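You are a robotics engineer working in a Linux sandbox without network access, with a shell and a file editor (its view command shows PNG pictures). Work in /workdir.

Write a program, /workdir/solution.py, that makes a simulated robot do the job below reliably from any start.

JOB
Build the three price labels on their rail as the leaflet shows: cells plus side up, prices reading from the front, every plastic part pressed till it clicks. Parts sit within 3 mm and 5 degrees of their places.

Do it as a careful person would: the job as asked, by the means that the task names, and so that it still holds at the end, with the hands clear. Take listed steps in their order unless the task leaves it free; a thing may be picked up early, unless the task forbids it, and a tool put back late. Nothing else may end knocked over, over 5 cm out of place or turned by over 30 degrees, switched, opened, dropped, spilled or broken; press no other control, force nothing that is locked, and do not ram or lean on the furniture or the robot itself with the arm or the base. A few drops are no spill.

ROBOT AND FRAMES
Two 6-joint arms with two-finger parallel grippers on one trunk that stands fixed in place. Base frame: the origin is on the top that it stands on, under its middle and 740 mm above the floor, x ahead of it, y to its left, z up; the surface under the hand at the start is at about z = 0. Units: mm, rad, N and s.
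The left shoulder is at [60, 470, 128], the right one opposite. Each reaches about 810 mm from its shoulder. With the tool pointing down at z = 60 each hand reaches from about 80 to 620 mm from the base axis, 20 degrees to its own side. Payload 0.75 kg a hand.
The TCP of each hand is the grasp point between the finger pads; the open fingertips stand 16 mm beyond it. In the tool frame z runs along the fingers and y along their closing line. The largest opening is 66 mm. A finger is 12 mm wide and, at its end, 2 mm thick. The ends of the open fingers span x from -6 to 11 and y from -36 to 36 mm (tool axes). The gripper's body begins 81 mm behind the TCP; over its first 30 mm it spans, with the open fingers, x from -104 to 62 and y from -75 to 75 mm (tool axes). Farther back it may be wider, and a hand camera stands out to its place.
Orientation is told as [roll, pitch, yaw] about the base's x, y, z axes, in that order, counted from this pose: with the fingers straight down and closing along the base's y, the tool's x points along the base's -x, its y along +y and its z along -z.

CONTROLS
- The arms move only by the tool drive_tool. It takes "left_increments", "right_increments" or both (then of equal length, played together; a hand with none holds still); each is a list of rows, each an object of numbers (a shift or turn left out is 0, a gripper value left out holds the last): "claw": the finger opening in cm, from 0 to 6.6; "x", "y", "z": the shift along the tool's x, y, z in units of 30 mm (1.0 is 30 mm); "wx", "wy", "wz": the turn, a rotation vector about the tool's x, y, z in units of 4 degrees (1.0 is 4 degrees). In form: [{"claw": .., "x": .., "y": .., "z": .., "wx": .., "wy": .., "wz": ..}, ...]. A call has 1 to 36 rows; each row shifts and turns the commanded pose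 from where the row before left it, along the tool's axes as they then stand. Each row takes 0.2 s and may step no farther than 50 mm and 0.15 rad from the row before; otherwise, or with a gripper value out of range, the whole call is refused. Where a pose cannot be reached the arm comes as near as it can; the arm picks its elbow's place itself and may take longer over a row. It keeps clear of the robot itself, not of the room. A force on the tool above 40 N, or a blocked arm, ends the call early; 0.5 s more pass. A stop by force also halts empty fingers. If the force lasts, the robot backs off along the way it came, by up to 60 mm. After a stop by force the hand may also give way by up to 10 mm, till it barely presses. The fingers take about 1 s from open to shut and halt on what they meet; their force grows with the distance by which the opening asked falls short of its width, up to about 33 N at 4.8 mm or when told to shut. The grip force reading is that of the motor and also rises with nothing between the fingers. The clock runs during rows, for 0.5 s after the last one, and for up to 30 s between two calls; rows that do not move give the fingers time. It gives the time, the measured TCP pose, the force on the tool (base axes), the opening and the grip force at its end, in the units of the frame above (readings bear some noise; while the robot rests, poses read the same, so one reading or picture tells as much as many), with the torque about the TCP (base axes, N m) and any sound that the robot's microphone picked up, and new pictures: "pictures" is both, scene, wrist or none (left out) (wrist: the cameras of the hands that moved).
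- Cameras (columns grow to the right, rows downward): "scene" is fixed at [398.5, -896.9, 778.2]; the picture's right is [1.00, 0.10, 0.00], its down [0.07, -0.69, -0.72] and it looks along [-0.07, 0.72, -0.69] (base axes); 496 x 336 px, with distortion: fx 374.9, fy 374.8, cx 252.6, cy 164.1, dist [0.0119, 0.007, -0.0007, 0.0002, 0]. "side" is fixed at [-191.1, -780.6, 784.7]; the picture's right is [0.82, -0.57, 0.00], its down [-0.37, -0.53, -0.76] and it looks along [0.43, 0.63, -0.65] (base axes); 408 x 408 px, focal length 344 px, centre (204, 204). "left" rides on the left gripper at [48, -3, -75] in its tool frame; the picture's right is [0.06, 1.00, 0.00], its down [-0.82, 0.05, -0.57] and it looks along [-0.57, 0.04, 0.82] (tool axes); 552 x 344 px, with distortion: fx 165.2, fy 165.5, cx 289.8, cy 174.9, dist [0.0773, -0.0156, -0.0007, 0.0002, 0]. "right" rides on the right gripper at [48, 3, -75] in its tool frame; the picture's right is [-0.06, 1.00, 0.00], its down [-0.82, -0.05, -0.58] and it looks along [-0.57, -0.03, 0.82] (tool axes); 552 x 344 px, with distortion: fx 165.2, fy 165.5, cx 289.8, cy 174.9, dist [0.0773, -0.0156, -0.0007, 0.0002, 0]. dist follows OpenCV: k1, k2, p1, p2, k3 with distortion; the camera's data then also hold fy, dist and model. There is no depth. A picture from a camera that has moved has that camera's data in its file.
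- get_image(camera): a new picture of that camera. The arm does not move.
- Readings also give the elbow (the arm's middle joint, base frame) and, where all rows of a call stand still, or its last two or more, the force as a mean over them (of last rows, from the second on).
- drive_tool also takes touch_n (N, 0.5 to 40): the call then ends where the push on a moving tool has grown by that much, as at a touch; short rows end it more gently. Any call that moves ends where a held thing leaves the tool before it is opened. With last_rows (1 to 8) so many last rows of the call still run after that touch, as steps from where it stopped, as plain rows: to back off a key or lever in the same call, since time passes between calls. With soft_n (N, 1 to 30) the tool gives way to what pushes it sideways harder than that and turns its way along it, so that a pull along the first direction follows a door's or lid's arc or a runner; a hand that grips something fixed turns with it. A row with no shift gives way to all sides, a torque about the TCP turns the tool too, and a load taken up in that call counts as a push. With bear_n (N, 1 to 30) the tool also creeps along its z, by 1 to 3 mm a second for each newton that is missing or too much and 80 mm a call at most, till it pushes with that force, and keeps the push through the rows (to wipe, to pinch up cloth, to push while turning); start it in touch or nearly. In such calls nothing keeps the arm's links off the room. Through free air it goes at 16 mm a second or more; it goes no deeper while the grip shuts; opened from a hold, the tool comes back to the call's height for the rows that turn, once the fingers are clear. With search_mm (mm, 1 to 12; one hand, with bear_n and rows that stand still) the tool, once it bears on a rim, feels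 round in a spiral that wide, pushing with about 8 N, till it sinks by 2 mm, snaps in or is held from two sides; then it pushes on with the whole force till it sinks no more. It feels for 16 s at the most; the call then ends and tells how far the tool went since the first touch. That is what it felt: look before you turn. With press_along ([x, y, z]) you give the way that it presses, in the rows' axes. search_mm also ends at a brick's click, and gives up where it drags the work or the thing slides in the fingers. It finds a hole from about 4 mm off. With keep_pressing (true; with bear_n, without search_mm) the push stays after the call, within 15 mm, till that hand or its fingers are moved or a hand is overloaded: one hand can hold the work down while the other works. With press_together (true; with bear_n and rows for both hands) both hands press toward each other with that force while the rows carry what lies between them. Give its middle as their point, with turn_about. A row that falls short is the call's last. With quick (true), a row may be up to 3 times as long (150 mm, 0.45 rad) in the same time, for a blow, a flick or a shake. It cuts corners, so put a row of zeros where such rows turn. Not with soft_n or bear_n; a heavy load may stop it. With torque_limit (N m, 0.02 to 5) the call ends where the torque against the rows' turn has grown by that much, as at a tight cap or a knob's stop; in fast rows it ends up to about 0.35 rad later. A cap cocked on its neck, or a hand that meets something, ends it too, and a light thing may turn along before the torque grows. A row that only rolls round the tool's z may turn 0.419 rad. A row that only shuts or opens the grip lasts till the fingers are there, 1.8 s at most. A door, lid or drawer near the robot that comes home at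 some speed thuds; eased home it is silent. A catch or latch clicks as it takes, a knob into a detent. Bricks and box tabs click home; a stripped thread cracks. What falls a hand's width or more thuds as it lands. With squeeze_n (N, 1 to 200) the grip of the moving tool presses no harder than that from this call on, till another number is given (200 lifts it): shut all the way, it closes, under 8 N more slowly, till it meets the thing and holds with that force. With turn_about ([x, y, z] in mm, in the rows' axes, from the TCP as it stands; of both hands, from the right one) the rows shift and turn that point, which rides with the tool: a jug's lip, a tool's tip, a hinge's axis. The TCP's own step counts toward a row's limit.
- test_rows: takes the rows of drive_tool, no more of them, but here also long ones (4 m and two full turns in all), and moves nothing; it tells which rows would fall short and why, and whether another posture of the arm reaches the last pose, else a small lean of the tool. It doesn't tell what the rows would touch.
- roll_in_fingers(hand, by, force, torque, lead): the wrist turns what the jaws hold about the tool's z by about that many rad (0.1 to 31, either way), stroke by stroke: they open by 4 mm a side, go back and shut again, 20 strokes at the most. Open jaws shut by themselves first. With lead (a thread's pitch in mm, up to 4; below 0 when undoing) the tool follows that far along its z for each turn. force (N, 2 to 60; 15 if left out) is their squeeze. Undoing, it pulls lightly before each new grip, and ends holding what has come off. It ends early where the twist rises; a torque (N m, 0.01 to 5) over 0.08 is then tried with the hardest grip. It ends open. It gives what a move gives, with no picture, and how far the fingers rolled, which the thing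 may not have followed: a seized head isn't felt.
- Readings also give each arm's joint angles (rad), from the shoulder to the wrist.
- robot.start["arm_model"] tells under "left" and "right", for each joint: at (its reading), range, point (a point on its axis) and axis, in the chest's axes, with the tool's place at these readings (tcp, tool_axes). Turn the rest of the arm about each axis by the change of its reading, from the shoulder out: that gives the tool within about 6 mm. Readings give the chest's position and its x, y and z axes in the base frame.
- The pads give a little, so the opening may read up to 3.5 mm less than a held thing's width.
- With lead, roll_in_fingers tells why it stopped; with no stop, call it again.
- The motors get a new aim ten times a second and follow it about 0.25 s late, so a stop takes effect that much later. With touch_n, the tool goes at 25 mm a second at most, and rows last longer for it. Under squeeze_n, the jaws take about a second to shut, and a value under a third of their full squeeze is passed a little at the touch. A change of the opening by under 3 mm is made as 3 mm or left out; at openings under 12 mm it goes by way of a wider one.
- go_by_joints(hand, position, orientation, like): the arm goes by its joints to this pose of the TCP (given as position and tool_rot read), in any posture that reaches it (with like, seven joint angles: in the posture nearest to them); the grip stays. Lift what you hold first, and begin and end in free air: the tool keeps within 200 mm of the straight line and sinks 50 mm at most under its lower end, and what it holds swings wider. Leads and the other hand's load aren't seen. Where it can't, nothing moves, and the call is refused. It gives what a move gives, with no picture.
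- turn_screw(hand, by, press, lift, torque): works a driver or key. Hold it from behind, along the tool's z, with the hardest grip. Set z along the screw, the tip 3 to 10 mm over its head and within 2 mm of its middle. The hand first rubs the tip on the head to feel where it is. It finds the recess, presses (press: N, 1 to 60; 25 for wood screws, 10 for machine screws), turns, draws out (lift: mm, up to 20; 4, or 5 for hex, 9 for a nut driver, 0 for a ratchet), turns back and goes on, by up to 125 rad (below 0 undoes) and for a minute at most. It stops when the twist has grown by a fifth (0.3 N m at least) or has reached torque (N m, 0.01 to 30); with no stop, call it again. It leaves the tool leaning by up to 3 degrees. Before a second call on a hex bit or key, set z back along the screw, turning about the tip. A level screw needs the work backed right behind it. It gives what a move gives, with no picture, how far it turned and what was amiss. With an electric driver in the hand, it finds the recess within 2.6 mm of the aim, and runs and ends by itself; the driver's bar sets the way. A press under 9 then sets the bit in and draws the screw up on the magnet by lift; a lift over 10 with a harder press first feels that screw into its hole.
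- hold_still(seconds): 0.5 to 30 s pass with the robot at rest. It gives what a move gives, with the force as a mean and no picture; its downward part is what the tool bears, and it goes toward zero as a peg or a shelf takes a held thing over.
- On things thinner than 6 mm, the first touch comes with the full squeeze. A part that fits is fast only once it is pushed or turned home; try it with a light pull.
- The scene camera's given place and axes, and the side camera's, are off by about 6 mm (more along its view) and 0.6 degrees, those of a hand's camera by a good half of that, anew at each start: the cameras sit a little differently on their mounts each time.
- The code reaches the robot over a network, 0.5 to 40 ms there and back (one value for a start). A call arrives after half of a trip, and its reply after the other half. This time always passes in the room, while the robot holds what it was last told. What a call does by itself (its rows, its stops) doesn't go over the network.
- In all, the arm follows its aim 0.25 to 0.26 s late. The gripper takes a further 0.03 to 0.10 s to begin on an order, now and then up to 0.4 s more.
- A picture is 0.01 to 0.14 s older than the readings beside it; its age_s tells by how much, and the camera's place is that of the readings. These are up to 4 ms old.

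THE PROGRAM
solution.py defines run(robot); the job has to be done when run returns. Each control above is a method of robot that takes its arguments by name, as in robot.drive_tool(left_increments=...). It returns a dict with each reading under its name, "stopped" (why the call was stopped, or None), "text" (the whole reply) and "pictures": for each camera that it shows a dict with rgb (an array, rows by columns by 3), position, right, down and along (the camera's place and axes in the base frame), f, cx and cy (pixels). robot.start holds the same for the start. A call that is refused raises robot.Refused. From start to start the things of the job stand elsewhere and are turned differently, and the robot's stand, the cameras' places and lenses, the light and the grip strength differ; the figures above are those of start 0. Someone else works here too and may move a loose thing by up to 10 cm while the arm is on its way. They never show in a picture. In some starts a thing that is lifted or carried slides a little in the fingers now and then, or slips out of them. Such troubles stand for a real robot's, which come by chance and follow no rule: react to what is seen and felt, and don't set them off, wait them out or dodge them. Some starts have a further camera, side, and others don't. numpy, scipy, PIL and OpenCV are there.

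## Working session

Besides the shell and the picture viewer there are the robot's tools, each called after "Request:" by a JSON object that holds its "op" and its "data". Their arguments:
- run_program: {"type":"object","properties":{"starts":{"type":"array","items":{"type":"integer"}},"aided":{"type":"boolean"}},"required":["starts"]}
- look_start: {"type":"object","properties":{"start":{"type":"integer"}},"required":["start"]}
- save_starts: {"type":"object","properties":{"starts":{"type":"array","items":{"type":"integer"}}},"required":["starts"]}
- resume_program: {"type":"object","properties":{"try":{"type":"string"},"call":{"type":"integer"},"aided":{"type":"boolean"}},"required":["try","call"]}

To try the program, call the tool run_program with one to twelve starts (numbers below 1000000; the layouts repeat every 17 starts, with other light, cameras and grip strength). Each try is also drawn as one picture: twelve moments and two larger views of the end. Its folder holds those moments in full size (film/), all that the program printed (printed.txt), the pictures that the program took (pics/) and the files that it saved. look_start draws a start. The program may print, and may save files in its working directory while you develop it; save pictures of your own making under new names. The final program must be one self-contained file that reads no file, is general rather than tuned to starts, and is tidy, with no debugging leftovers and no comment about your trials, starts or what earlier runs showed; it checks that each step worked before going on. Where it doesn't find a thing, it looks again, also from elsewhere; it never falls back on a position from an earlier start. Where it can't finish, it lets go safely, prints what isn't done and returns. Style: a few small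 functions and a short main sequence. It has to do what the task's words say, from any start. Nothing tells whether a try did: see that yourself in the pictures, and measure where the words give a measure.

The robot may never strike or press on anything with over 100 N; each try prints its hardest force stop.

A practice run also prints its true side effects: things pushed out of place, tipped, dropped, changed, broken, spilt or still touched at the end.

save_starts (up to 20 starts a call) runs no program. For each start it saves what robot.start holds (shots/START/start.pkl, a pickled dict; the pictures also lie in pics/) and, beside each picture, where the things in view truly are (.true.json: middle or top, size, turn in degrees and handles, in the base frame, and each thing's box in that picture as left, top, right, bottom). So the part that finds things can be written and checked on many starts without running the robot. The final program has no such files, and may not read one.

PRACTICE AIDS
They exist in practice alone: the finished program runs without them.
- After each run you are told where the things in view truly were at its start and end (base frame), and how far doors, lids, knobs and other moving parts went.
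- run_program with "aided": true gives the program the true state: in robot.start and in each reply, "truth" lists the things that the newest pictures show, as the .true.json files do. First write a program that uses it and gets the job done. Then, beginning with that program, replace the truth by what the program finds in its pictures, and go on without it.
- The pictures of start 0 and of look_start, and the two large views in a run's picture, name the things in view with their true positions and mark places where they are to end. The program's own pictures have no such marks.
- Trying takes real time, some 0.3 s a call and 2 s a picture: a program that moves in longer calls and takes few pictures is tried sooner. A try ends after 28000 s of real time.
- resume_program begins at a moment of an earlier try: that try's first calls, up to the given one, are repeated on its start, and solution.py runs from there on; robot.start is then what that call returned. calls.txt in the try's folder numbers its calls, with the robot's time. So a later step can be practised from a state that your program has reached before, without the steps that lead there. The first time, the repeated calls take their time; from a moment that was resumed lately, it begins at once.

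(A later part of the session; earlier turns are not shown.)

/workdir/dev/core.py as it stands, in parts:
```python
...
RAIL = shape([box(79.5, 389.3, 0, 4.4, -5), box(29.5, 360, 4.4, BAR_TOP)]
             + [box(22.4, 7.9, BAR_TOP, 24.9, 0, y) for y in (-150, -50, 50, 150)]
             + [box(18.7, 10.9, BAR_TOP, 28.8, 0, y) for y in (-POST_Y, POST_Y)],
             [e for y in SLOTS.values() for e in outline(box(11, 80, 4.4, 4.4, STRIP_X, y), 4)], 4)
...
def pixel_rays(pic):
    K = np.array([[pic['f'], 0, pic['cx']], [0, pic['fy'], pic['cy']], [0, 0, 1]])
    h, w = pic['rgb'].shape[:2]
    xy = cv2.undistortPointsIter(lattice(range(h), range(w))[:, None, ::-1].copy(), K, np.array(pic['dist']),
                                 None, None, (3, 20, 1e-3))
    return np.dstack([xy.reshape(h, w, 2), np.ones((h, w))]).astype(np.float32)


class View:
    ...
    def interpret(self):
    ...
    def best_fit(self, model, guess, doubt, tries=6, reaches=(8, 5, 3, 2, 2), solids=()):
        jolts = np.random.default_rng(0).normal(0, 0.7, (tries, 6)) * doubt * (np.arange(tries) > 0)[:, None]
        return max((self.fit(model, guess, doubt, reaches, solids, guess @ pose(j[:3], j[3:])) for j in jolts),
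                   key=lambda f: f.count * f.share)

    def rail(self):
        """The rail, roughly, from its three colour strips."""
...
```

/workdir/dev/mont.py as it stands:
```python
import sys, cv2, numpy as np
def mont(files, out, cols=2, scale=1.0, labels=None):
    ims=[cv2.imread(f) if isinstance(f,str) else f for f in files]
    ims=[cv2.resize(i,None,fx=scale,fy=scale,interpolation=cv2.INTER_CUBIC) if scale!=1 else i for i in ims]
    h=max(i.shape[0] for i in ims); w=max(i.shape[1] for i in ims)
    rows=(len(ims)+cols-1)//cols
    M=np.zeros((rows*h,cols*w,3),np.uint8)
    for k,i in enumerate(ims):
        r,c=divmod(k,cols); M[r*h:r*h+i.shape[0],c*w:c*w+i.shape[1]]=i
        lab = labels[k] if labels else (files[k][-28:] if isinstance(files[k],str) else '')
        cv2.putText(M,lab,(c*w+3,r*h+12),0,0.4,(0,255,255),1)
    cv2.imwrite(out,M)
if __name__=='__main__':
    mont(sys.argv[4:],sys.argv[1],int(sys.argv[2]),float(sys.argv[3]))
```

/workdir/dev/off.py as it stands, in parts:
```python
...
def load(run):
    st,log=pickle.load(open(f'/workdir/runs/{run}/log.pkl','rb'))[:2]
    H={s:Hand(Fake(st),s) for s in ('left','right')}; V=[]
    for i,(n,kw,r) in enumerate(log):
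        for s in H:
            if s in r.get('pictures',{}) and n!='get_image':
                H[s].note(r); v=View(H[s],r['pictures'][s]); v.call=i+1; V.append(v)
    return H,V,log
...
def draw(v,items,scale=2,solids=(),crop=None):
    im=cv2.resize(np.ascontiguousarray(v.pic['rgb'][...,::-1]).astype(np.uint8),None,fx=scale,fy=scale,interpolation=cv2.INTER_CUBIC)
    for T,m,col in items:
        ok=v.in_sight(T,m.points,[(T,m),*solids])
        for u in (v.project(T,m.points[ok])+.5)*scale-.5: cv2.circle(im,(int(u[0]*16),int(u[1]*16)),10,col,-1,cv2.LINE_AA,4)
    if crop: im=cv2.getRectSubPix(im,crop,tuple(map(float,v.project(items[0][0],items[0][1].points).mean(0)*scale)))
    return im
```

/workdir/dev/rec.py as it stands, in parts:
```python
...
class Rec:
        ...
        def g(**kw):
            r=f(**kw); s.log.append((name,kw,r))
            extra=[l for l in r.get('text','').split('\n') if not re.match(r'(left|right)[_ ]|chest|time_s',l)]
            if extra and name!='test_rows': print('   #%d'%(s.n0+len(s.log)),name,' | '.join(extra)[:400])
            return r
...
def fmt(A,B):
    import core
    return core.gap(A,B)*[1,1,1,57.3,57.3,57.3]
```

Request:
{"op": "run_program", "data": {"starts": [0,1,2,3,4,5,6,7,8]}}

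```text
start 0: the program ran to its end; ended at 72 s after 38 calls; force stops 0; side effects: none; picture: runs/019_start0/film.png
truly, at the start (base frame, mm): coin cell middle [250.0, 18.0, 19.0], turned -94.0 degrees; coin cell middle [247.0, -38.0, 19.0], turned -69.0 degrees; coin cell middle [243.0, -94.0, 19.0], turned -69.0 degrees; coin cell middle [240.0, -150.0, 19.0], turned -44.0 degrees; coin cell middle [236.0, -206.0, 19.0], turned -44.0 degrees; coin cell middle [233.0, -262.0, 19.0], turned -19.0 degrees; blue label back middle [129.0, 102.0, 9.0], turned -127.0 degrees; blue price display middle [547.0, -460.0, 6.0], turned -169.0 degrees; pink label back middle [452.0, 68.0, 9.0], turned 15.0 degrees; pink price display middle [462.0, -181.0, 6.0], turned -144.0 degrees; orange label back middle [259.0, 148.0, 9.0], turned 112.0 degrees; orange price display middle [293.0, -373.0, 6.0], turned 179.0 degrees; black end cap middle [433.0, 222.0, 9.0], turned 145.0 degrees; black end cap middle [438.0, -302.0, 9.0], turned -175.0 degrees; cell holder middle [241.0, -122.0, 8.0], turned -94.0 degrees; price rail leaflet middle [630.0, -122.0, 133.0], turned -90.0 degrees
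truly, at the end (base frame, mm): coin cell middle [250.0, 18.0, 19.0], turned -94.0 degrees; coin cell middle [247.0, -38.0, 19.0], turned -69.0 degrees; coin cell middle [243.0, -94.0, 19.0], turned -69.0 degrees; coin cell middle [240.0, -150.0, 19.0], turned -44.0 degrees; coin cell middle [236.0, -206.0, 19.0], turned -44.0 degrees; coin cell middle [233.0, -262.0, 19.0], turned -19.0 degrees; blue label back middle [129.0, 102.0, 9.0], turned -127.0 degrees; blue price display middle [547.0, -460.0, 6.0], turned -169.0 degrees; pink label back middle [452.0, 68.0, 9.0], turned 15.0 degrees; pink price display middle [462.0, -181.0, 6.0], turned -144.0 degrees; orange label back middle [259.0, 148.0, 9.0], turned 112.0 degrees; orange price display middle [293.0, -373.0, 6.0], turned 179.0 degrees; black end cap middle [433.0, 222.0, 9.0], turned 145.0 degrees; black end cap middle [438.0, -302.0, 9.0], turned -175.0 degrees; purple spout cap middle [285.0, 435.0, 7.0], turned -90.0 degrees; green banded wipes roll middle [390.0, 435.0, 51.0], turned -90.0 degrees
mount True
 rail 0.9108485499462943 848
 near 0.8520345252774353 691 [ 2.28  0.65 -1.67 -0.    0.01 -0.  ]
 near 0.8936708860759494 706 [-0.32  0.08  0.1  -0.    0.01 -0.  ]
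[-335.08  108.6    -0.01] [ 0.35  0.07 -1.55 -1.24  0.44 -0.08  0.05 -0.   -0.03 -0.01]
mount True
 rail 0.9190421892816419 806
 near 0.889602053915276 693 [ 3.09 -3.21  0.66  0.01  0.01 -0.  ]
 near 0.9039190897597977 715 [ 2.01 -0.75  0.19 -0.   -0.   -0.  ]
[-329.03  112.66    0.  ] [-0.08  0.03 -1.11  0.94  0.05  0.03 -0.01 -0.03 -0.3  -0.01]
CHECKPOINT survey 38

start 1: the program ran to its end; ended at 73 s after 38 calls; force stops 0; side effects: none; picture: runs/019_start1/film.png
truly, at the start (base frame, mm): coin cell middle [199.0, 108.0, 19.0], turned -90.0 degrees; coin cell middle [200.0, 52.0, 19.0], turned -65.0 degrees; coin cell middle [200.0, -4.0, 19.0], turned -65.0 degrees; coin cell middle [200.0, -60.0, 19.0], turned -40.0 degrees; coin cell middle [200.0, -116.0, 19.0], turned -40.0 degrees; coin cell middle [201.0, -172.0, 19.0], turned -15.0 degrees; blue label back middle [435.0, 27.0, 9.0], turned -2.0 degrees; blue price display middle [209.0, -318.0, 6.0], turned 90.0 degrees; pink label back middle [255.0, 272.0, 9.0], turned -89.0 degrees; pink price display middle [545.0, -296.0, 6.0], turned -91.0 degrees; orange label back middle [444.0, 263.0, 9.0], turned -71.0 degrees; orange price display middle [312.0, -375.0, 6.0], turned 64.0 degrees; black end cap middle [465.0, 100.0, 9.0], turned 73.0 degrees; black end cap middle [253.0, -197.0, 9.0], turned -11.0 degrees; cell holder middle [200.0, -32.0, 8.0], turned -90.0 degrees; price rail leaflet middle [623.0, 20.0, 133.0], turned -93.0 degrees
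truly, at the end (base frame, mm): coin cell middle [199.0, 108.0, 19.0], turned -90.0 degrees; coin cell middle [200.0, 52.0, 19.0], turned -65.0 degrees; coin cell middle [200.0, -4.0, 19.0], turned -65.0 degrees; coin cell middle [200.0, -60.0, 19.0], turned -40.0 degrees; coin cell middle [200.0, -116.0, 19.0], turned -40.0 degrees; coin cell middle [201.0, -172.0, 19.0], turned -15.0 degrees; blue label back middle [435.0, 27.0, 9.0], turned -2.0 degrees; blue price display middle [209.0, -318.0, 6.0], turned 90.0 degrees; pink label back middle [255.0, 272.0, 9.0], turned -89.0 degrees; pink price display middle [545.0, -296.0, 6.0], turned -91.0 degrees; orange label back middle [444.0, 263.0, 9.0], turned -71.0 degrees; orange price display middle [312.0, -375.0, 6.0], turned 64.0 degrees; black end cap middle [465.0, 100.0, 9.0], turned 73.0 degrees; black end cap middle [253.0, -197.0, 9.0], turned -11.0 degrees; purple spout cap middle [285.0, 485.0, 7.0], turned -90.0 degrees; green banded wipes roll middle [390.0, 485.0, 51.0], turned -90.0 degrees
mount True
 rail 0.8507625272331155 781
 near 0.8016928657799275 663 [-7.67  2.09 -2.3   0.   -0.02 -0.01]
 near 0.9194373401534527 719 [-1.34  0.75  0.16  0.   -0.01 -0.  ]
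[-319.78   66.06    0.  ] [-0.07 -0.06  2.92  0.8   4.2  -0.18 -0.03  0.02  0.   -0.04]
mount True
 rail 0.9272116461366181 828
 near 0.8840764331210191 694 [ 3.5  -3.52 -0.8   0.02  0.01  0.  ]
 near 0.8977272727272727 711 [ 0.99 -0.92  0.06 -0.   -0.   -0.  ]
[-326.12   62.74    0.  ] [ 0.1   0.12 -1.59  1.67 -0.67  0.14  0.06  0.01 -0.16 -0.01]
CHECKPOINT survey 38

start 2: the program ran to its end; ended at 70 s after 38 calls; force stops 0; side effects: none; picture: runs/019_start2/film.png
truly, at the start (base frame, mm): coin cell middle [125.0, -101.0, 19.0], turned -79.0 degrees; coin cell middle [136.0, -156.0, 19.0], turned -54.0 degrees; coin cell middle [147.0, -211.0, 19.0], turned -54.0 degrees; coin cell middle [158.0, -266.0, 19.0], turned -29.0 degrees; coin cell middle [169.0, -321.0, 19.0], turned -29.0 degrees; coin cell middle [180.0, -376.0, 19.0], turned -4.0 degrees; blue label back middle [201.0, 203.0, 9.0], turned -55.0 degrees; blue price display middle [368.0, -348.0, 6.0], turned 103.0 degrees; pink label back middle [312.0, 135.0, 9.0], turned 96.0 degrees; pink price display middle [236.0, -508.0, 6.0], turned -105.0 degrees; orange label back middle [122.0, 28.0, 9.0], turned 92.0 degrees; orange price display middle [468.0, -468.0, 6.0], turned -128.0 degrees; black end cap middle [379.0, -105.0, 9.0], turned -77.0 degrees; black end cap middle [380.0, -226.0, 9.0], turned 38.0 degrees; purple banded wipes roll middle [340.0, 475.0, 51.0], turned 50.0 degrees; green banded wipes roll middle [340.0, 385.0, 51.0], turned -90.0 degrees
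truly, at the end (base frame, mm): coin cell middle [125.0, -101.0, 19.0], turned -79.0 degrees; coin cell middle [136.0, -156.0, 19.0], turned -54.0 degrees; coin cell middle [147.0, -211.0, 19.0], turned -54.0 degrees; coin cell middle [158.0, -266.0, 19.0], turned -29.0 degrees; coin cell middle [169.0, -321.0, 19.0], turned -29.0 degrees; coin cell middle [180.0, -376.0, 19.0], turned -4.0 degrees; blue label back middle [201.0, 203.0, 9.0], turned -55.0 degrees; blue price display middle [368.0, -348.0, 6.0], turned 103.0 degrees; pink label back middle [312.0, 135.0, 9.0], turned 96.0 degrees; pink price display middle [236.0, -508.0, 6.0], turned -105.0 degrees; orange label back middle [122.0, 28.0, 9.0], turned 92.0 degrees; orange price display middle [468.0, -468.0, 6.0], turned -128.0 degrees; black end cap middle [379.0, -105.0, 9.0], turned -77.0 degrees; black end cap middle [380.0, -226.0, 9.0], turned 38.0 degrees; purple banded wipes roll middle [340.0, 475.0, 51.0], turned 50.0 degrees; yellow spout cap middle [235.0, 475.0, 7.0], turned -90.0 degrees
mount True
 rail 0.7971473851030111 503
 rail 0.8680257510729614 809
 near 0.8599476439790575 657 [-0.43 -0.36 -4.54 -0.    0.01 -0.  ]
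 near 0.8555133079847909 675 [ 0.02  0.72  0.06 -0.    0.   -0.  ]
[-281.29  157.02   -0.  ] [ 0.33  0.01 -2.11  0.62  0.71  0.05 -0.    0.06 -0.21 -0.02]
mount True
 rail 0.8558855885588559 778
 near 0.9344042838018741 698 [-2.26 -0.4   0.13 -0.    0.   -0.  ]
 near 0.8953488372093024 693 [ 0.39 -0.01  0.19 -0.   -0.   -0.  ]
[-278.56  159.84   -0.01] [-0.2  -0.01  1.72 -0.82  1.07 -0.09 -0.01 -0.03 -0.05  0.01]
CHECKPOINT survey 38

start 3: the program ran to its end; ended at 72 s after 38 calls; force stops 0; side effects: none; picture: runs/019_start3/film.png
truly, at the start (base frame, mm): coin cell middle [168.0, 28.0, 19.0], turned -91.0 degrees; coin cell middle [167.0, -28.0, 19.0], turned -66.0 degrees; coin cell middle [167.0, -84.0, 19.0], turned -66.0 degrees; coin cell middle [166.0, -140.0, 19.0], turned -41.0 degrees; coin cell middle [166.0, -196.0, 19.0], turned -41.0 degrees; coin cell middle [165.0, -252.0, 19.0], turned -16.0 degrees; blue label back middle [374.0, 264.0, 9.0], turned -170.0 degrees; blue price display middle [415.0, -212.0, 6.0], turned 79.0 degrees; pink label back middle [384.0, 19.0, 9.0], turned 131.0 degrees; pink price display middle [69.0, -304.0, 6.0], turned -134.0 degrees; orange label back middle [157.0, 299.0, 9.0], turned 20.0 degrees; orange price display middle [323.0, -441.0, 6.0], turned 7.0 degrees; black end cap middle [419.0, 113.0, 9.0], turned 86.0 degrees; black end cap middle [443.0, -377.0, 9.0], turned 22.0 degrees; cell holder middle [167.0, -112.0, 8.0], turned -91.0 degrees; price rail leaflet middle [574.0, -41.0, 133.0], turned -89.0 degrees
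truly, at the end (base frame, mm): coin cell middle [168.0, 28.0, 19.0], turned -91.0 degrees; coin cell middle [167.0, -28.0, 19.0], turned -66.0 degrees; coin cell middle [167.0, -84.0, 19.0], turned -66.0 degrees; coin cell middle [166.0, -140.0, 19.0], turned -41.0 degrees; coin cell middle [166.0, -196.0, 19.0], turned -41.0 degrees; coin cell middle [165.0, -252.0, 19.0], turned -16.0 degrees; blue label back middle [374.0, 264.0, 9.0], turned -170.0 degrees; blue price display middle [415.0, -212.0, 6.0], turned 79.0 degrees; pink label back middle [384.0, 19.0, 9.0], turned 131.0 degrees; pink price display middle [69.0, -304.0, 6.0], turned -134.0 degrees; orange label back middle [157.0, 299.0, 9.0], turned 20.0 degrees; orange price display middle [323.0, -441.0, 6.0], turned 7.0 degrees; black end cap middle [419.0, 113.0, 9.0], turned 86.0 degrees; black end cap middle [443.0, -377.0, 9.0], turned 22.0 degrees; green banded wipes roll middle [340.0, 485.0, 51.0], turned -90.0 degrees; purple spout cap middle [235.0, 485.0, 7.0], turned -90.0 degrees
mount True
 rail 0.8406593406593407 765
 near 0.530359355638166 428 [ 1.37 -2.23 -4.18 -0.01 -0.01 -0.02]
 near 0.49936628643852976 394 [ 1.22 -1.59  3.07 -0.    0.01 -0.02]
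[-291.7    64.76    0.01] [ 0.09  0.09  0.48 -0.32 -0.38 -0.    0.06  0.05  0.04  0.01]
mount True
 rail 0.8937062937062937 639
 near 0.9083023543990086 733 [ 0.43 -5.16 -0.67 -0.01  0.01  0.  ]
 near 0.9056122448979592 710 [ 0.06 -1.5  -1.27 -0.01  0.01 -0.  ]
[-279.91   64.98   -0.01] [ 0.12  0.07  0.12 -1.04  3.04  0.06  0.11  0.3  -0.28  0.03]
CHECKPOINT survey 38

start 4: the program ran to its end; ended at 72 s after 38 calls; force stops 0; side effects: none; picture: runs/019_start4/film.png
truly, at the start (base frame, mm): coin cell middle [259.0, 179.0, 19.0], turned -100.0 degrees; coin cell middle [249.0, 124.0, 19.0], turned -75.0 degrees; coin cell middle [239.0, 69.0, 19.0], turned -75.0 degrees; coin cell middle [229.0, 14.0, 19.0], turned -50.0 degrees; coin cell middle [219.0, -41.0, 19.0], turned -50.0 degrees; coin cell middle [209.0, -96.0, 19.0], turned -25.0 degrees; blue label back middle [443.0, 346.0, 9.0], turned -53.0 degrees; blue price display middle [447.0, -71.0, 6.0], turned 30.0 degrees; pink label back middle [146.0, 330.0, 9.0], turned 86.0 degrees; pink price display middle [228.0, -244.0, 6.0], turned 124.0 degrees; orange label back middle [452.0, 55.0, 9.0], turned -112.0 degrees; orange price display middle [339.0, -259.0, 6.0], turned -71.0 degrees; black end cap middle [275.0, 361.0, 9.0], turned -140.0 degrees; black end cap middle [599.0, -205.0, 9.0], turned 172.0 degrees; cell holder middle [234.0, 42.0, 8.0], turned -100.0 degrees; price rail leaflet middle [618.0, 109.0, 133.0], turned -88.0 degrees
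truly, at the end (base frame, mm): coin cell middle [259.0, 179.0, 19.0], turned -100.0 degrees; coin cell middle [249.0, 124.0, 19.0], turned -75.0 degrees; coin cell middle [239.0, 69.0, 19.0], turned -75.0 degrees; coin cell middle [229.0, 14.0, 19.0], turned -50.0 degrees; coin cell middle [219.0, -41.0, 19.0], turned -50.0 degrees; coin cell middle [209.0, -96.0, 19.0], turned -25.0 degrees; blue label back middle [443.0, 346.0, 9.0], turned -53.0 degrees; blue price display middle [447.0, -71.0, 6.0], turned 30.0 degrees; pink label back middle [146.0, 330.0, 9.0], turned 86.0 degrees; pink price display middle [228.0, -244.0, 6.0], turned 124.0 degrees; orange label back middle [452.0, 55.0, 9.0], turned -112.0 degrees; orange price display middle [339.0, -259.0, 6.0], turned -71.0 degrees; black end cap middle [275.0, 361.0, 9.0], turned -140.0 degrees; black end cap middle [599.0, -205.0, 9.0], turned 172.0 degrees; purple spout cap middle [285.0, 585.0, 7.0], turned -90.0 degrees; green banded wipes roll middle [390.0, 585.0, 51.0], turned -90.0 degrees
mount True
 rail 0.9055900621118013 729
 near 0.3242924528301887 275 [-4.81  0.33 -3.21 -0.   -0.    0.02]
 near 0.5609756097560976 437 [-10.04   1.41  -3.82   0.01  -0.01  -0.01]
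[-340.65  -43.89    0.03] [ 0.22  0.16  0.16 -0.28  0.46 -0.    0.1   0.02  0.01 -0.01]
mount True
 rail 0.8606194690265486 778
 near 0.9087301587301587 687 [-7.2   0.42 -2.69  0.01 -0.02  0.01]
 near 0.9071246819338422 713 [ 0.88 -1.1  -0.29 -0.01 -0.   -0.  ]
[-320.5   -42.63   -0.01] [-0.06  0.    2.02  1.29 -0.1   0.02  0.01 -0.05 -0.26  0.  ]
CHECKPOINT survey 38

start 5: the program ran to its end; ended at 72 s after 38 calls; force stops 0; side effects: none; picture: runs/019_start5/film.png
truly, at the start (base frame, mm): coin cell middle [124.0, 162.0, 19.0], turned -88.0 degrees; coin cell middle [127.0, 106.0, 19.0], turned -63.0 degrees; coin cell middle [129.0, 50.0, 19.0], turned -63.0 degrees; coin cell middle [131.0, -6.0, 19.0], turned -38.0 degrees; coin cell middle [133.0, -61.0, 19.0], turned -38.0 degrees; coin cell middle [135.0, -117.0, 19.0], turned -13.0 degrees; blue label back middle [392.0, 220.0, 9.0], turned 82.0 degrees; blue price display middle [422.0, -281.0, 6.0], turned 27.0 degrees; pink label back middle [525.0, 371.0, 9.0], turned -64.0 degrees; pink price display middle [157.0, -294.0, 6.0], turned -129.0 degrees; orange label back middle [53.0, 268.0, 9.0], turned 48.0 degrees; orange price display middle [394.0, -30.0, 6.0], turned -179.0 degrees; black end cap middle [255.0, 270.0, 9.0], turned 82.0 degrees; black end cap middle [221.0, -385.0, 9.0], turned 160.0 degrees; cell holder middle [130.0, 22.0, 8.0], turned -88.0 degrees; price rail leaflet middle [570.0, 35.0, 133.0], turned -92.0 degrees
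truly, at the end (base frame, mm): coin cell middle [124.0, 162.0, 19.0], turned -88.0 degrees; coin cell middle [127.0, 106.0, 19.0], turned -63.0 degrees; coin cell middle [129.0, 50.0, 19.0], turned -63.0 degrees; coin cell middle [131.0, -6.0, 19.0], turned -38.0 degrees; coin cell middle [133.0, -61.0, 19.0], turned -38.0 degrees; coin cell middle [135.0, -117.0, 19.0], turned -13.0 degrees; blue label back middle [392.0, 220.0, 9.0], turned 82.0 degrees; blue price display middle [422.0, -281.0, 6.0], turned 27.0 degrees; pink label back middle [525.0, 371.0, 9.0], turned -64.0 degrees; pink price display middle [157.0, -294.0, 6.0], turned -129.0 degrees; orange label back middle [53.0, 268.0, 9.0], turned 48.0 degrees; orange price display middle [394.0, -30.0, 6.0], turned -179.0 degrees; black end cap middle [255.0, 270.0, 9.0], turned 82.0 degrees; black end cap middle [221.0, -385.0, 9.0], turned 160.0 degrees; green banded wipes roll middle [340.0, 585.0, 51.0], turned -90.0 degrees; purple spout cap middle [235.0, 585.0, 7.0], turned -90.0 degrees
mount True
 rail 0.860178970917226 769
 near 0.9468599033816425 784 [-1.08  2.62 -1.88 -0.01  0.   -0.  ]
 near 0.8984575835475579 699 [ 0.94  1.91 -0.34  0.01 -0.   -0.  ]
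[-271.56  -40.97    0.01] [-0.05 -0.08  1.02  1.17  0.02 -0.22  0.05 -0.06 -0.26 -0.01]
mount True
 rail 0.8337837837837838 617
 rail 0.8497297297297297 786
 near 0.8858267716535433 675 [ 0.74 -1.27 -1.97  0.01  0.    0.  ]
 near 0.9539641943734015 746 [ 1.75 -1.31 -0.46 -0.01 -0.   -0.  ]
[-290.29  -38.98    0.02] [-0.01 -0.02 -2.45 -1.31 -1.77 -0.11  0.    0.07 -0.5  -0.02]
CHECKPOINT survey 38

start 6: the program ran to its end; ended at 71 s after 38 calls; force stops 0; side effects: none; picture: runs/019_start6/film.png
truly, at the start (base frame, mm): coin cell middle [265.0, 78.0, 19.0], turned -91.0 degrees; coin cell middle [263.0, 22.0, 19.0], turned -66.0 degrees; coin cell middle [262.0, -34.0, 19.0], turned -66.0 degrees; coin cell middle [260.0, -90.0, 19.0], turned -41.0 degrees; coin cell middle [259.0, -146.0, 19.0], turned -41.0 degrees; coin cell middle [257.0, -202.0, 19.0], turned -16.0 degrees; blue label back middle [230.0, 319.0, 9.0], turned 33.0 degrees; blue price display middle [313.0, -280.0, 6.0], turned 9.0 degrees; pink label back middle [539.0, 383.0, 9.0], turned 18.0 degrees; pink price display middle [230.0, -420.0, 6.0], turned -114.0 degrees; orange label back middle [365.0, 335.0, 9.0], turned 64.0 degrees; orange price display middle [442.0, 31.0, 6.0], turned -88.0 degrees; black end cap middle [184.0, 466.0, 9.0], turned 172.0 degrees; black end cap middle [76.0, -80.0, 9.0], turned -175.0 degrees; cell holder middle [261.0, -62.0, 8.0], turned -91.0 degrees; price rail leaflet middle [612.0, -18.0, 133.0], turned -93.0 degrees
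truly, at the end (base frame, mm): coin cell middle [265.0, 78.0, 19.0], turned -91.0 degrees; coin cell middle [263.0, 22.0, 19.0], turned -66.0 degrees; coin cell middle [262.0, -34.0, 19.0], turned -66.0 degrees; coin cell middle [260.0, -90.0, 19.0], turned -41.0 degrees; coin cell middle [259.0, -146.0, 19.0], turned -41.0 degrees; coin cell middle [257.0, -202.0, 19.0], turned -16.0 degrees; blue label back middle [230.0, 319.0, 9.0], turned 33.0 degrees; blue price display middle [313.0, -280.0, 6.0], turned 9.0 degrees; pink label back middle [539.0, 383.0, 9.0], turned 18.0 degrees; pink price display middle [230.0, -420.0, 6.0], turned -114.0 degrees; orange label back middle [365.0, 335.0, 9.0], turned 64.0 degrees; orange price display middle [442.0, 31.0, 6.0], turned -88.0 degrees; black end cap middle [184.0, 466.0, 9.0], turned 172.0 degrees; black end cap middle [76.0, -80.0, 9.0], turned -175.0 degrees; purple spout cap middle [285.0, 585.0, 7.0], turned -90.0 degrees; green banded wipes roll middle [390.0, 585.0, 51.0], turned -90.0 degrees
mount True
 rail 0.8766666666666667 789
 near 0.36561743341404357 302 [ 2.2   1.11  0.02  0.    0.   -0.01]
 near 0.475765306122449 373 [ 1.59 -0.62  2.37 -0.   -0.01  0.02]
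[-308.49  -15.64   -0.04] [ 0.01  0.01  0.03  0.09  0.01 -0.    0.01 -0.    0.   -0.  ]
mount True
 rail 0.7775330396475771 706
 near 0.2618421052631579 199 [ 2.67 -1.74  1.09 -0.   -0.    0.01]
 near 0.4624203821656051 363 [-4.35 -1.62  4.53  0.   -0.01 -0.02]
[-309.88  -53.8     0.02] [ 0.11  0.08 -0.16  0.46  0.34 -0.    0.05  0.01  0.    0.01]
CHECKPOINT survey 38

start 7: the program ran to its end; ended at 71 s after 38 calls; force stops 0; side effects: none; picture: runs/019_start7/film.png
truly, at the start (base frame, mm): coin cell middle [178.0, 41.0, 19.0], turned -83.0 degrees; coin cell middle [185.0, -14.0, 19.0], turned -58.0 degrees; coin cell middle [193.0, -70.0, 19.0], turned -58.0 degrees; coin cell middle [200.0, -126.0, 19.0], turned -33.0 degrees; coin cell middle [207.0, -181.0, 19.0], turned -33.0 degrees; coin cell middle [214.0, -237.0, 19.0], turned -8.0 degrees; blue label back middle [375.0, 305.0, 9.0], turned -139.0 degrees; blue price display middle [444.0, -323.0, 6.0], turned 168.0 degrees; pink label back middle [248.0, 163.0, 9.0], turned -176.0 degrees; pink price display middle [326.0, -402.0, 6.0], turned -119.0 degrees; orange label back middle [225.0, 298.0, 9.0], turned -171.0 degrees; orange price display middle [180.0, -578.0, 6.0], turned -150.0 degrees; black end cap middle [527.0, 227.0, 9.0], turned 143.0 degrees; black end cap middle [223.0, -391.0, 9.0], turned 173.0 degrees; cell holder middle [196.0, -98.0, 8.0], turned -83.0 degrees; price rail leaflet middle [520.0, -46.0, 133.0], turned -94.0 degrees
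truly, at the end (base frame, mm): coin cell middle [178.0, 41.0, 19.0], turned -83.0 degrees; coin cell middle [185.0, -14.0, 19.0], turned -58.0 degrees; coin cell middle [193.0, -70.0, 19.0], turned -58.0 degrees; coin cell middle [200.0, -126.0, 19.0], turned -33.0 degrees; coin cell middle [207.0, -181.0, 19.0], turned -33.0 degrees; coin cell middle [214.0, -237.0, 19.0], turned -8.0 degrees; blue label back middle [375.0, 305.0, 9.0], turned -139.0 degrees; blue price display middle [444.0, -323.0, 6.0], turned 168.0 degrees; pink label back middle [248.0, 163.0, 9.0], turned -176.0 degrees; pink price display middle [326.0, -402.0, 6.0], turned -119.0 degrees; orange label back middle [225.0, 298.0, 9.0], turned -171.0 degrees; orange price display middle [180.0, -578.0, 6.0], turned -150.0 degrees; black end cap middle [527.0, 227.0, 9.0], turned 143.0 degrees; black end cap middle [223.0, -391.0, 9.0], turned 173.0 degrees; purple spout cap middle [285.0, 435.0, 7.0], turned -90.0 degrees; green banded wipes roll middle [390.0, 435.0, 51.0], turned -90.0 degrees
mount True
 rail 0.8732545649838883 813
 near 0.7330037082818294 593 [ 4.93  2.24 -3.15  0.    0.04  0.  ]
 near 0.795483061480552 634 [ 5.49  0.05  0.58 -0.    0.04  0.01]
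[-334.8   113.44   -0.05] [ 0.51  0.11 -3.26  0.23 -0.51 -0.02  0.06  0.09 -0.09  0.01]
mount True
 rail 0.9308807134894092 835
 near 0.8490813648293963 647 [ 5.25  1.    1.51  0.    0.02 -0.01]
 near 0.899746192893401 709 [ 1.63 -0.68  0.13 -0.   -0.   -0.  ]
[-331.69  113.09    0.  ] [ 0.09  0.15 -1.33 -0.21 -0.17  0.11 -0.01 -0.02 -0.14 -0.01]
CHECKPOINT survey 38

start 8: the program ran to its end; ended at 73 s after 38 calls; force stops 0; side effects: none; picture: runs/019_start8/film.png
truly, at the start (base frame, mm): coin cell middle [250.0, -12.0, 19.0], turned -88.0 degrees; coin cell middle [252.0, -68.0, 19.0], turned -63.0 degrees; coin cell middle [254.0, -124.0, 19.0], turned -63.0 degrees; coin cell middle [256.0, -180.0, 19.0], turned -38.0 degrees; coin cell middle [258.0, -236.0, 19.0], turned -38.0 degrees; coin cell middle [259.0, -292.0, 19.0], turned -13.0 degrees; blue label back middle [201.0, 85.0, 9.0], turned -125.0 degrees; blue price display middle [434.0, -499.0, 6.0], turned 25.0 degrees; pink label back middle [314.0, 106.0, 9.0], turned -60.0 degrees; pink price display middle [124.0, -317.0, 6.0], turned 133.0 degrees; orange label back middle [364.0, 248.0, 9.0], turned -16.0 degrees; orange price display middle [427.0, -188.0, 6.0], turned -116.0 degrees; black end cap middle [422.0, -68.0, 9.0], turned -67.0 degrees; black end cap middle [264.0, -445.0, 9.0], turned 60.0 degrees; cell holder middle [255.0, -152.0, 8.0], turned -88.0 degrees; price rail leaflet middle [600.0, -119.0, 133.0], turned -87.0 degrees
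truly, at the end (base frame, mm): coin cell middle [250.0, -12.0, 19.0], turned -88.0 degrees; coin cell middle [252.0, -68.0, 19.0], turned -63.0 degrees; coin cell middle [254.0, -124.0, 19.0], turned -63.0 degrees; coin cell middle [256.0, -180.0, 19.0], turned -38.0 degrees; coin cell middle [258.0, -236.0, 19.0], turned -38.0 degrees; coin cell middle [259.0, -292.0, 19.0], turned -13.0 degrees; blue label back middle [201.0, 85.0, 9.0], turned -125.0 degrees; blue price display middle [434.0, -499.0, 6.0], turned 25.0 degrees; pink label back middle [314.0, 106.0, 9.0], turned -60.0 degrees; pink price display middle [124.0, -317.0, 6.0], turned 133.0 degrees; orange label back middle [364.0, 248.0, 9.0], turned -16.0 degrees; orange price display middle [427.0, -188.0, 6.0], turned -116.0 degrees; black end cap middle [422.0, -68.0, 9.0], turned -67.0 degrees; black end cap middle [264.0, -445.0, 9.0], turned 60.0 degrees; yellow spout cap middle [285.0, 475.0, 7.0], turned -90.0 degrees; purple banded wipes roll middle [390.0, 475.0, 51.0], turned 50.0 degrees
mount True
 rail 0.9065520945220193 844
 near 0.8991935483870968 669 [ 2.64  1.31 -4.3  -0.    0.01 -0.  ]
 near 0.8404522613065326 669 [ 0.57  1.    0.72 -0.    0.   -0.  ]
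[-330.91  164.96   -0.02] [-0.17  0.12  0.37 -1.21 -0.13 -0.09  0.08  0.16 -0.14 -0.  ]
mount True
 rail 0.8766626360338573 725
 rail 0.9321608040201005 742
 near 0.9501278772378516 743 [ 0.42  0.4   0.29 -0.    0.   -0.  ]
 near 0.8753180661577609 688 [ 0.48  0.53  0.51  0.    0.   -0.  ]
[-329.71  160.06   -0.01] [-0.24  0.43  1.35 -1.46  0.85 -0.1   0.05 -0.2  -0.01  0.  ]
CHECKPOINT survey 38
```

```bash
cd /workdir; cat > dev/u1.py <<'EOF'
from off import *
from rec import fmt
import core
def ck(s,run='019'):
    B,e,n,first=pickle.load(open(f'/workdir/runs/{run}_start{s}/ck_survey.pkl','rb'))
    for h in B.hands: h.rays=pixel_rays(first['pictures'][h.side])
    return B,e['views']
if __name__=='__main__':
  ims=[]
  for s in (3,4,6,7):
    B,V=ck(s)
    for i,v in enumerate(V):
        v.hand.fix=np.eye(4); v.interpret(); r=v.rail()
        if r is None: 
            if i%8>2: print(s,i,'none')
        else:
            f=v.best_fit(RAIL,r,(6,6,12,.04,.04,.02),10,(12,8,5,3,2,2)); g=v.best_fit(RAIL,r,(15,15,20,.08,.08,.04),20,(12,8,5,3,2,2))
            print(s,i,fmt(np.eye(4),r),'|',fmt(np.eye(4),f.pose),'%.2f'%f.share,'|',fmt(np.eye(4),g.pose),'%.2f'%g.share)
        if s==6 and i%8>2: ims.append(draw(v,[(np.eye(4),RAIL,(0,0,255))]+([(g.pose,RAIL,(0,255,0))] if r is not None else []),1))
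  mont(ims,'/workdir/v/a.png',3,1)
EOF
cd dev; python u1.py
```

```text
3 3 none
3 4 [ 0.22 -0.25  0.    0.    0.   -0.14] | [-0.25  0.36  1.93  0.31 -3.84  0.07] 0.85 | [-0.27  0.31  2.18  0.4  -4.08  0.08] 0.84
3 5 none
3 6 [-12.99  -1.76   0.     0.     0.    -1.09] | [-12.86  -2.89  -1.54  -0.75  -2.87  -1.06] 0.96 | [-12.86  -2.87  -1.53  -0.76  -2.9   -1.07] 0.96
3 7 none
3 11 [ 1.36  1.6   0.    0.    0.   -0.24] | [ 0.1   0.12  0.15  0.   -0.03  0.  ] 0.89 | [ 0.08  0.1   0.2  -0.01 -0.01 -0.  ] 0.89
3 12 none
3 13 none
3 14 none
3 15 [0.59 0.33 0.   0.   0.   0.07] | [ 0.2  -0.4  -0.38 -0.07  0.32 -0.08] 0.91 | [ 0.2  -0.4  -0.39 -0.07  0.32 -0.08] 0.91
4 3 none
4 4 [ 0.42 -0.6   0.    0.    0.   -0.02] | [-0.11 -0.98  1.36  0.96 -3.13  0.27] 0.91 | [-0.09 -1.    1.4   0.98 -3.25  0.28] 0.91
4 5 none
4 6 [-11.15   1.74   0.     0.     0.    -1.13] | [-10.75  -0.11  -3.67   0.5   -2.25  -1.06] 0.93 | [-10.74  -0.11  -3.67   0.5   -2.27  -1.06] 0.93
4 7 [-11.     5.34   0.     0.     0.    -1.3 ] | [-11.67   1.48  -3.54   0.69  -2.63  -1.37] 0.95 | [-11.67   1.48  -3.54   0.69  -2.67  -1.37] 0.95
4 11 none
4 12 [ 1.11  0.47  0.    0.    0.   -0.16] | [ 0.18 -0.15  0.79 -0.49 -0.33 -0.15] 0.86 | [ 0.18 -0.15  0.81 -0.5  -0.36 -0.15] 0.86
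4 13 none
4 14 [-0.36  0.69  0.    0.    0.    0.08] | [-0.67  0.36 -0.02  0.11 -0.09  0.08] 0.91 | [-0.67  0.34 -0.02  0.13 -0.09  0.08] 0.91
4 15 [ 0.55  0.56  0.    0.    0.   -0.13] | [ 0.29 -0.36  0.12 -0.06 -0.12 -0.07] 0.91 | [ 0.29 -0.36  0.12 -0.05 -0.12 -0.07] 0.91
6 3 none
6 4 [ 2.56 -4.07  0.    0.    0.   -0.02] | [ 0.61 -1.56  6.85 -2.68  3.87 -0.55] 0.88 | [ 0.6  -1.46  6.79 -2.74  4.   -0.57] 0.88
6 5 none
6 6 [14.63  6.02  0.    0.    0.    1.78] | [13.32  7.47  0.99 -2.14  3.84  1.23] 0.80 | [13.47  7.49  0.76 -2.05  3.71  1.29] 0.77
6 7 [17.82  1.46  0.    0.    0.    1.46] | [17.62  6.97  2.91 -1.99  3.28  1.64] 0.75 | [17.61  6.97  2.92 -1.99  3.34  1.64] 0.75
6 11 none
6 12 [ 0.5   3.39  0.    0.    0.   -0.01] | [-1.23 -1.21  5.4   1.76  3.4   0.52] 0.78 | [-1.22 -1.26  5.3   1.82  3.5   0.54] 0.77
6 13 none
6 14 [ 9.79 -8.01  0.    0.    0.   -0.89] | [ 8.38 -9.04  0.51  1.5   3.9  -0.51] 0.78 | [ 8.35 -9.08  0.55  1.56  3.98 -0.49] 0.78
6 15 [11.28 -3.81  0.    0.    0.   -1.01] | [11.06 -8.47  0.9   1.87  3.41 -0.78] 0.71 | [10.8  -8.53  1.57  1.58  3.93 -0.9 ] 0.72
7 3 none
7 4 [ 0.43 -1.13  0.    0.    0.   -0.12] | [-1.12  0.51  0.39  0.08  1.39  0.  ] 0.88 | [-1.15  0.54  0.45  0.1   1.45  0.01] 0.88
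7 5 none
7 6 [ 0.4  -0.21  0.    0.    0.   -0.06] | [-0.13 -0.13 -0.59 -0.04  1.07 -0.04] 0.79 | [-0.14 -0.13 -0.59 -0.04  1.09 -0.04] 0.79
7 7 [ 0.64 -0.74  0.    0.    0.    0.02] | [-0.2   0.19  0.01 -0.21  2.29  0.01] 0.86 | [-0.21  0.16  0.01 -0.19  2.32  0.01] 0.86
7 11 none
7 12 [ 0.78 -0.15  0.    0.    0.   -0.02] | [ 0.33 -0.15 -0.39 -0.04 -0.34  0.06] 0.93 | [ 0.33 -0.15 -0.38 -0.04 -0.35  0.06] 0.93
7 13 none
7 14 [-0.2   0.7   0.    0.    0.    0.07] | [-0.54  0.29  0.09  0.07  0.34 -0.  ] 0.85 | [-0.54  0.3   0.09  0.06  0.35 -0.  ] 0.85
7 15 [ 0.9   0.63  0.    0.    0.   -0.19] | [ 0.49 -0.21  0.21 -0.02  0.16 -0.07] 0.90 | [ 0.49 -0.18  0.17 -0.06  0.16 -0.07] 0.90
```

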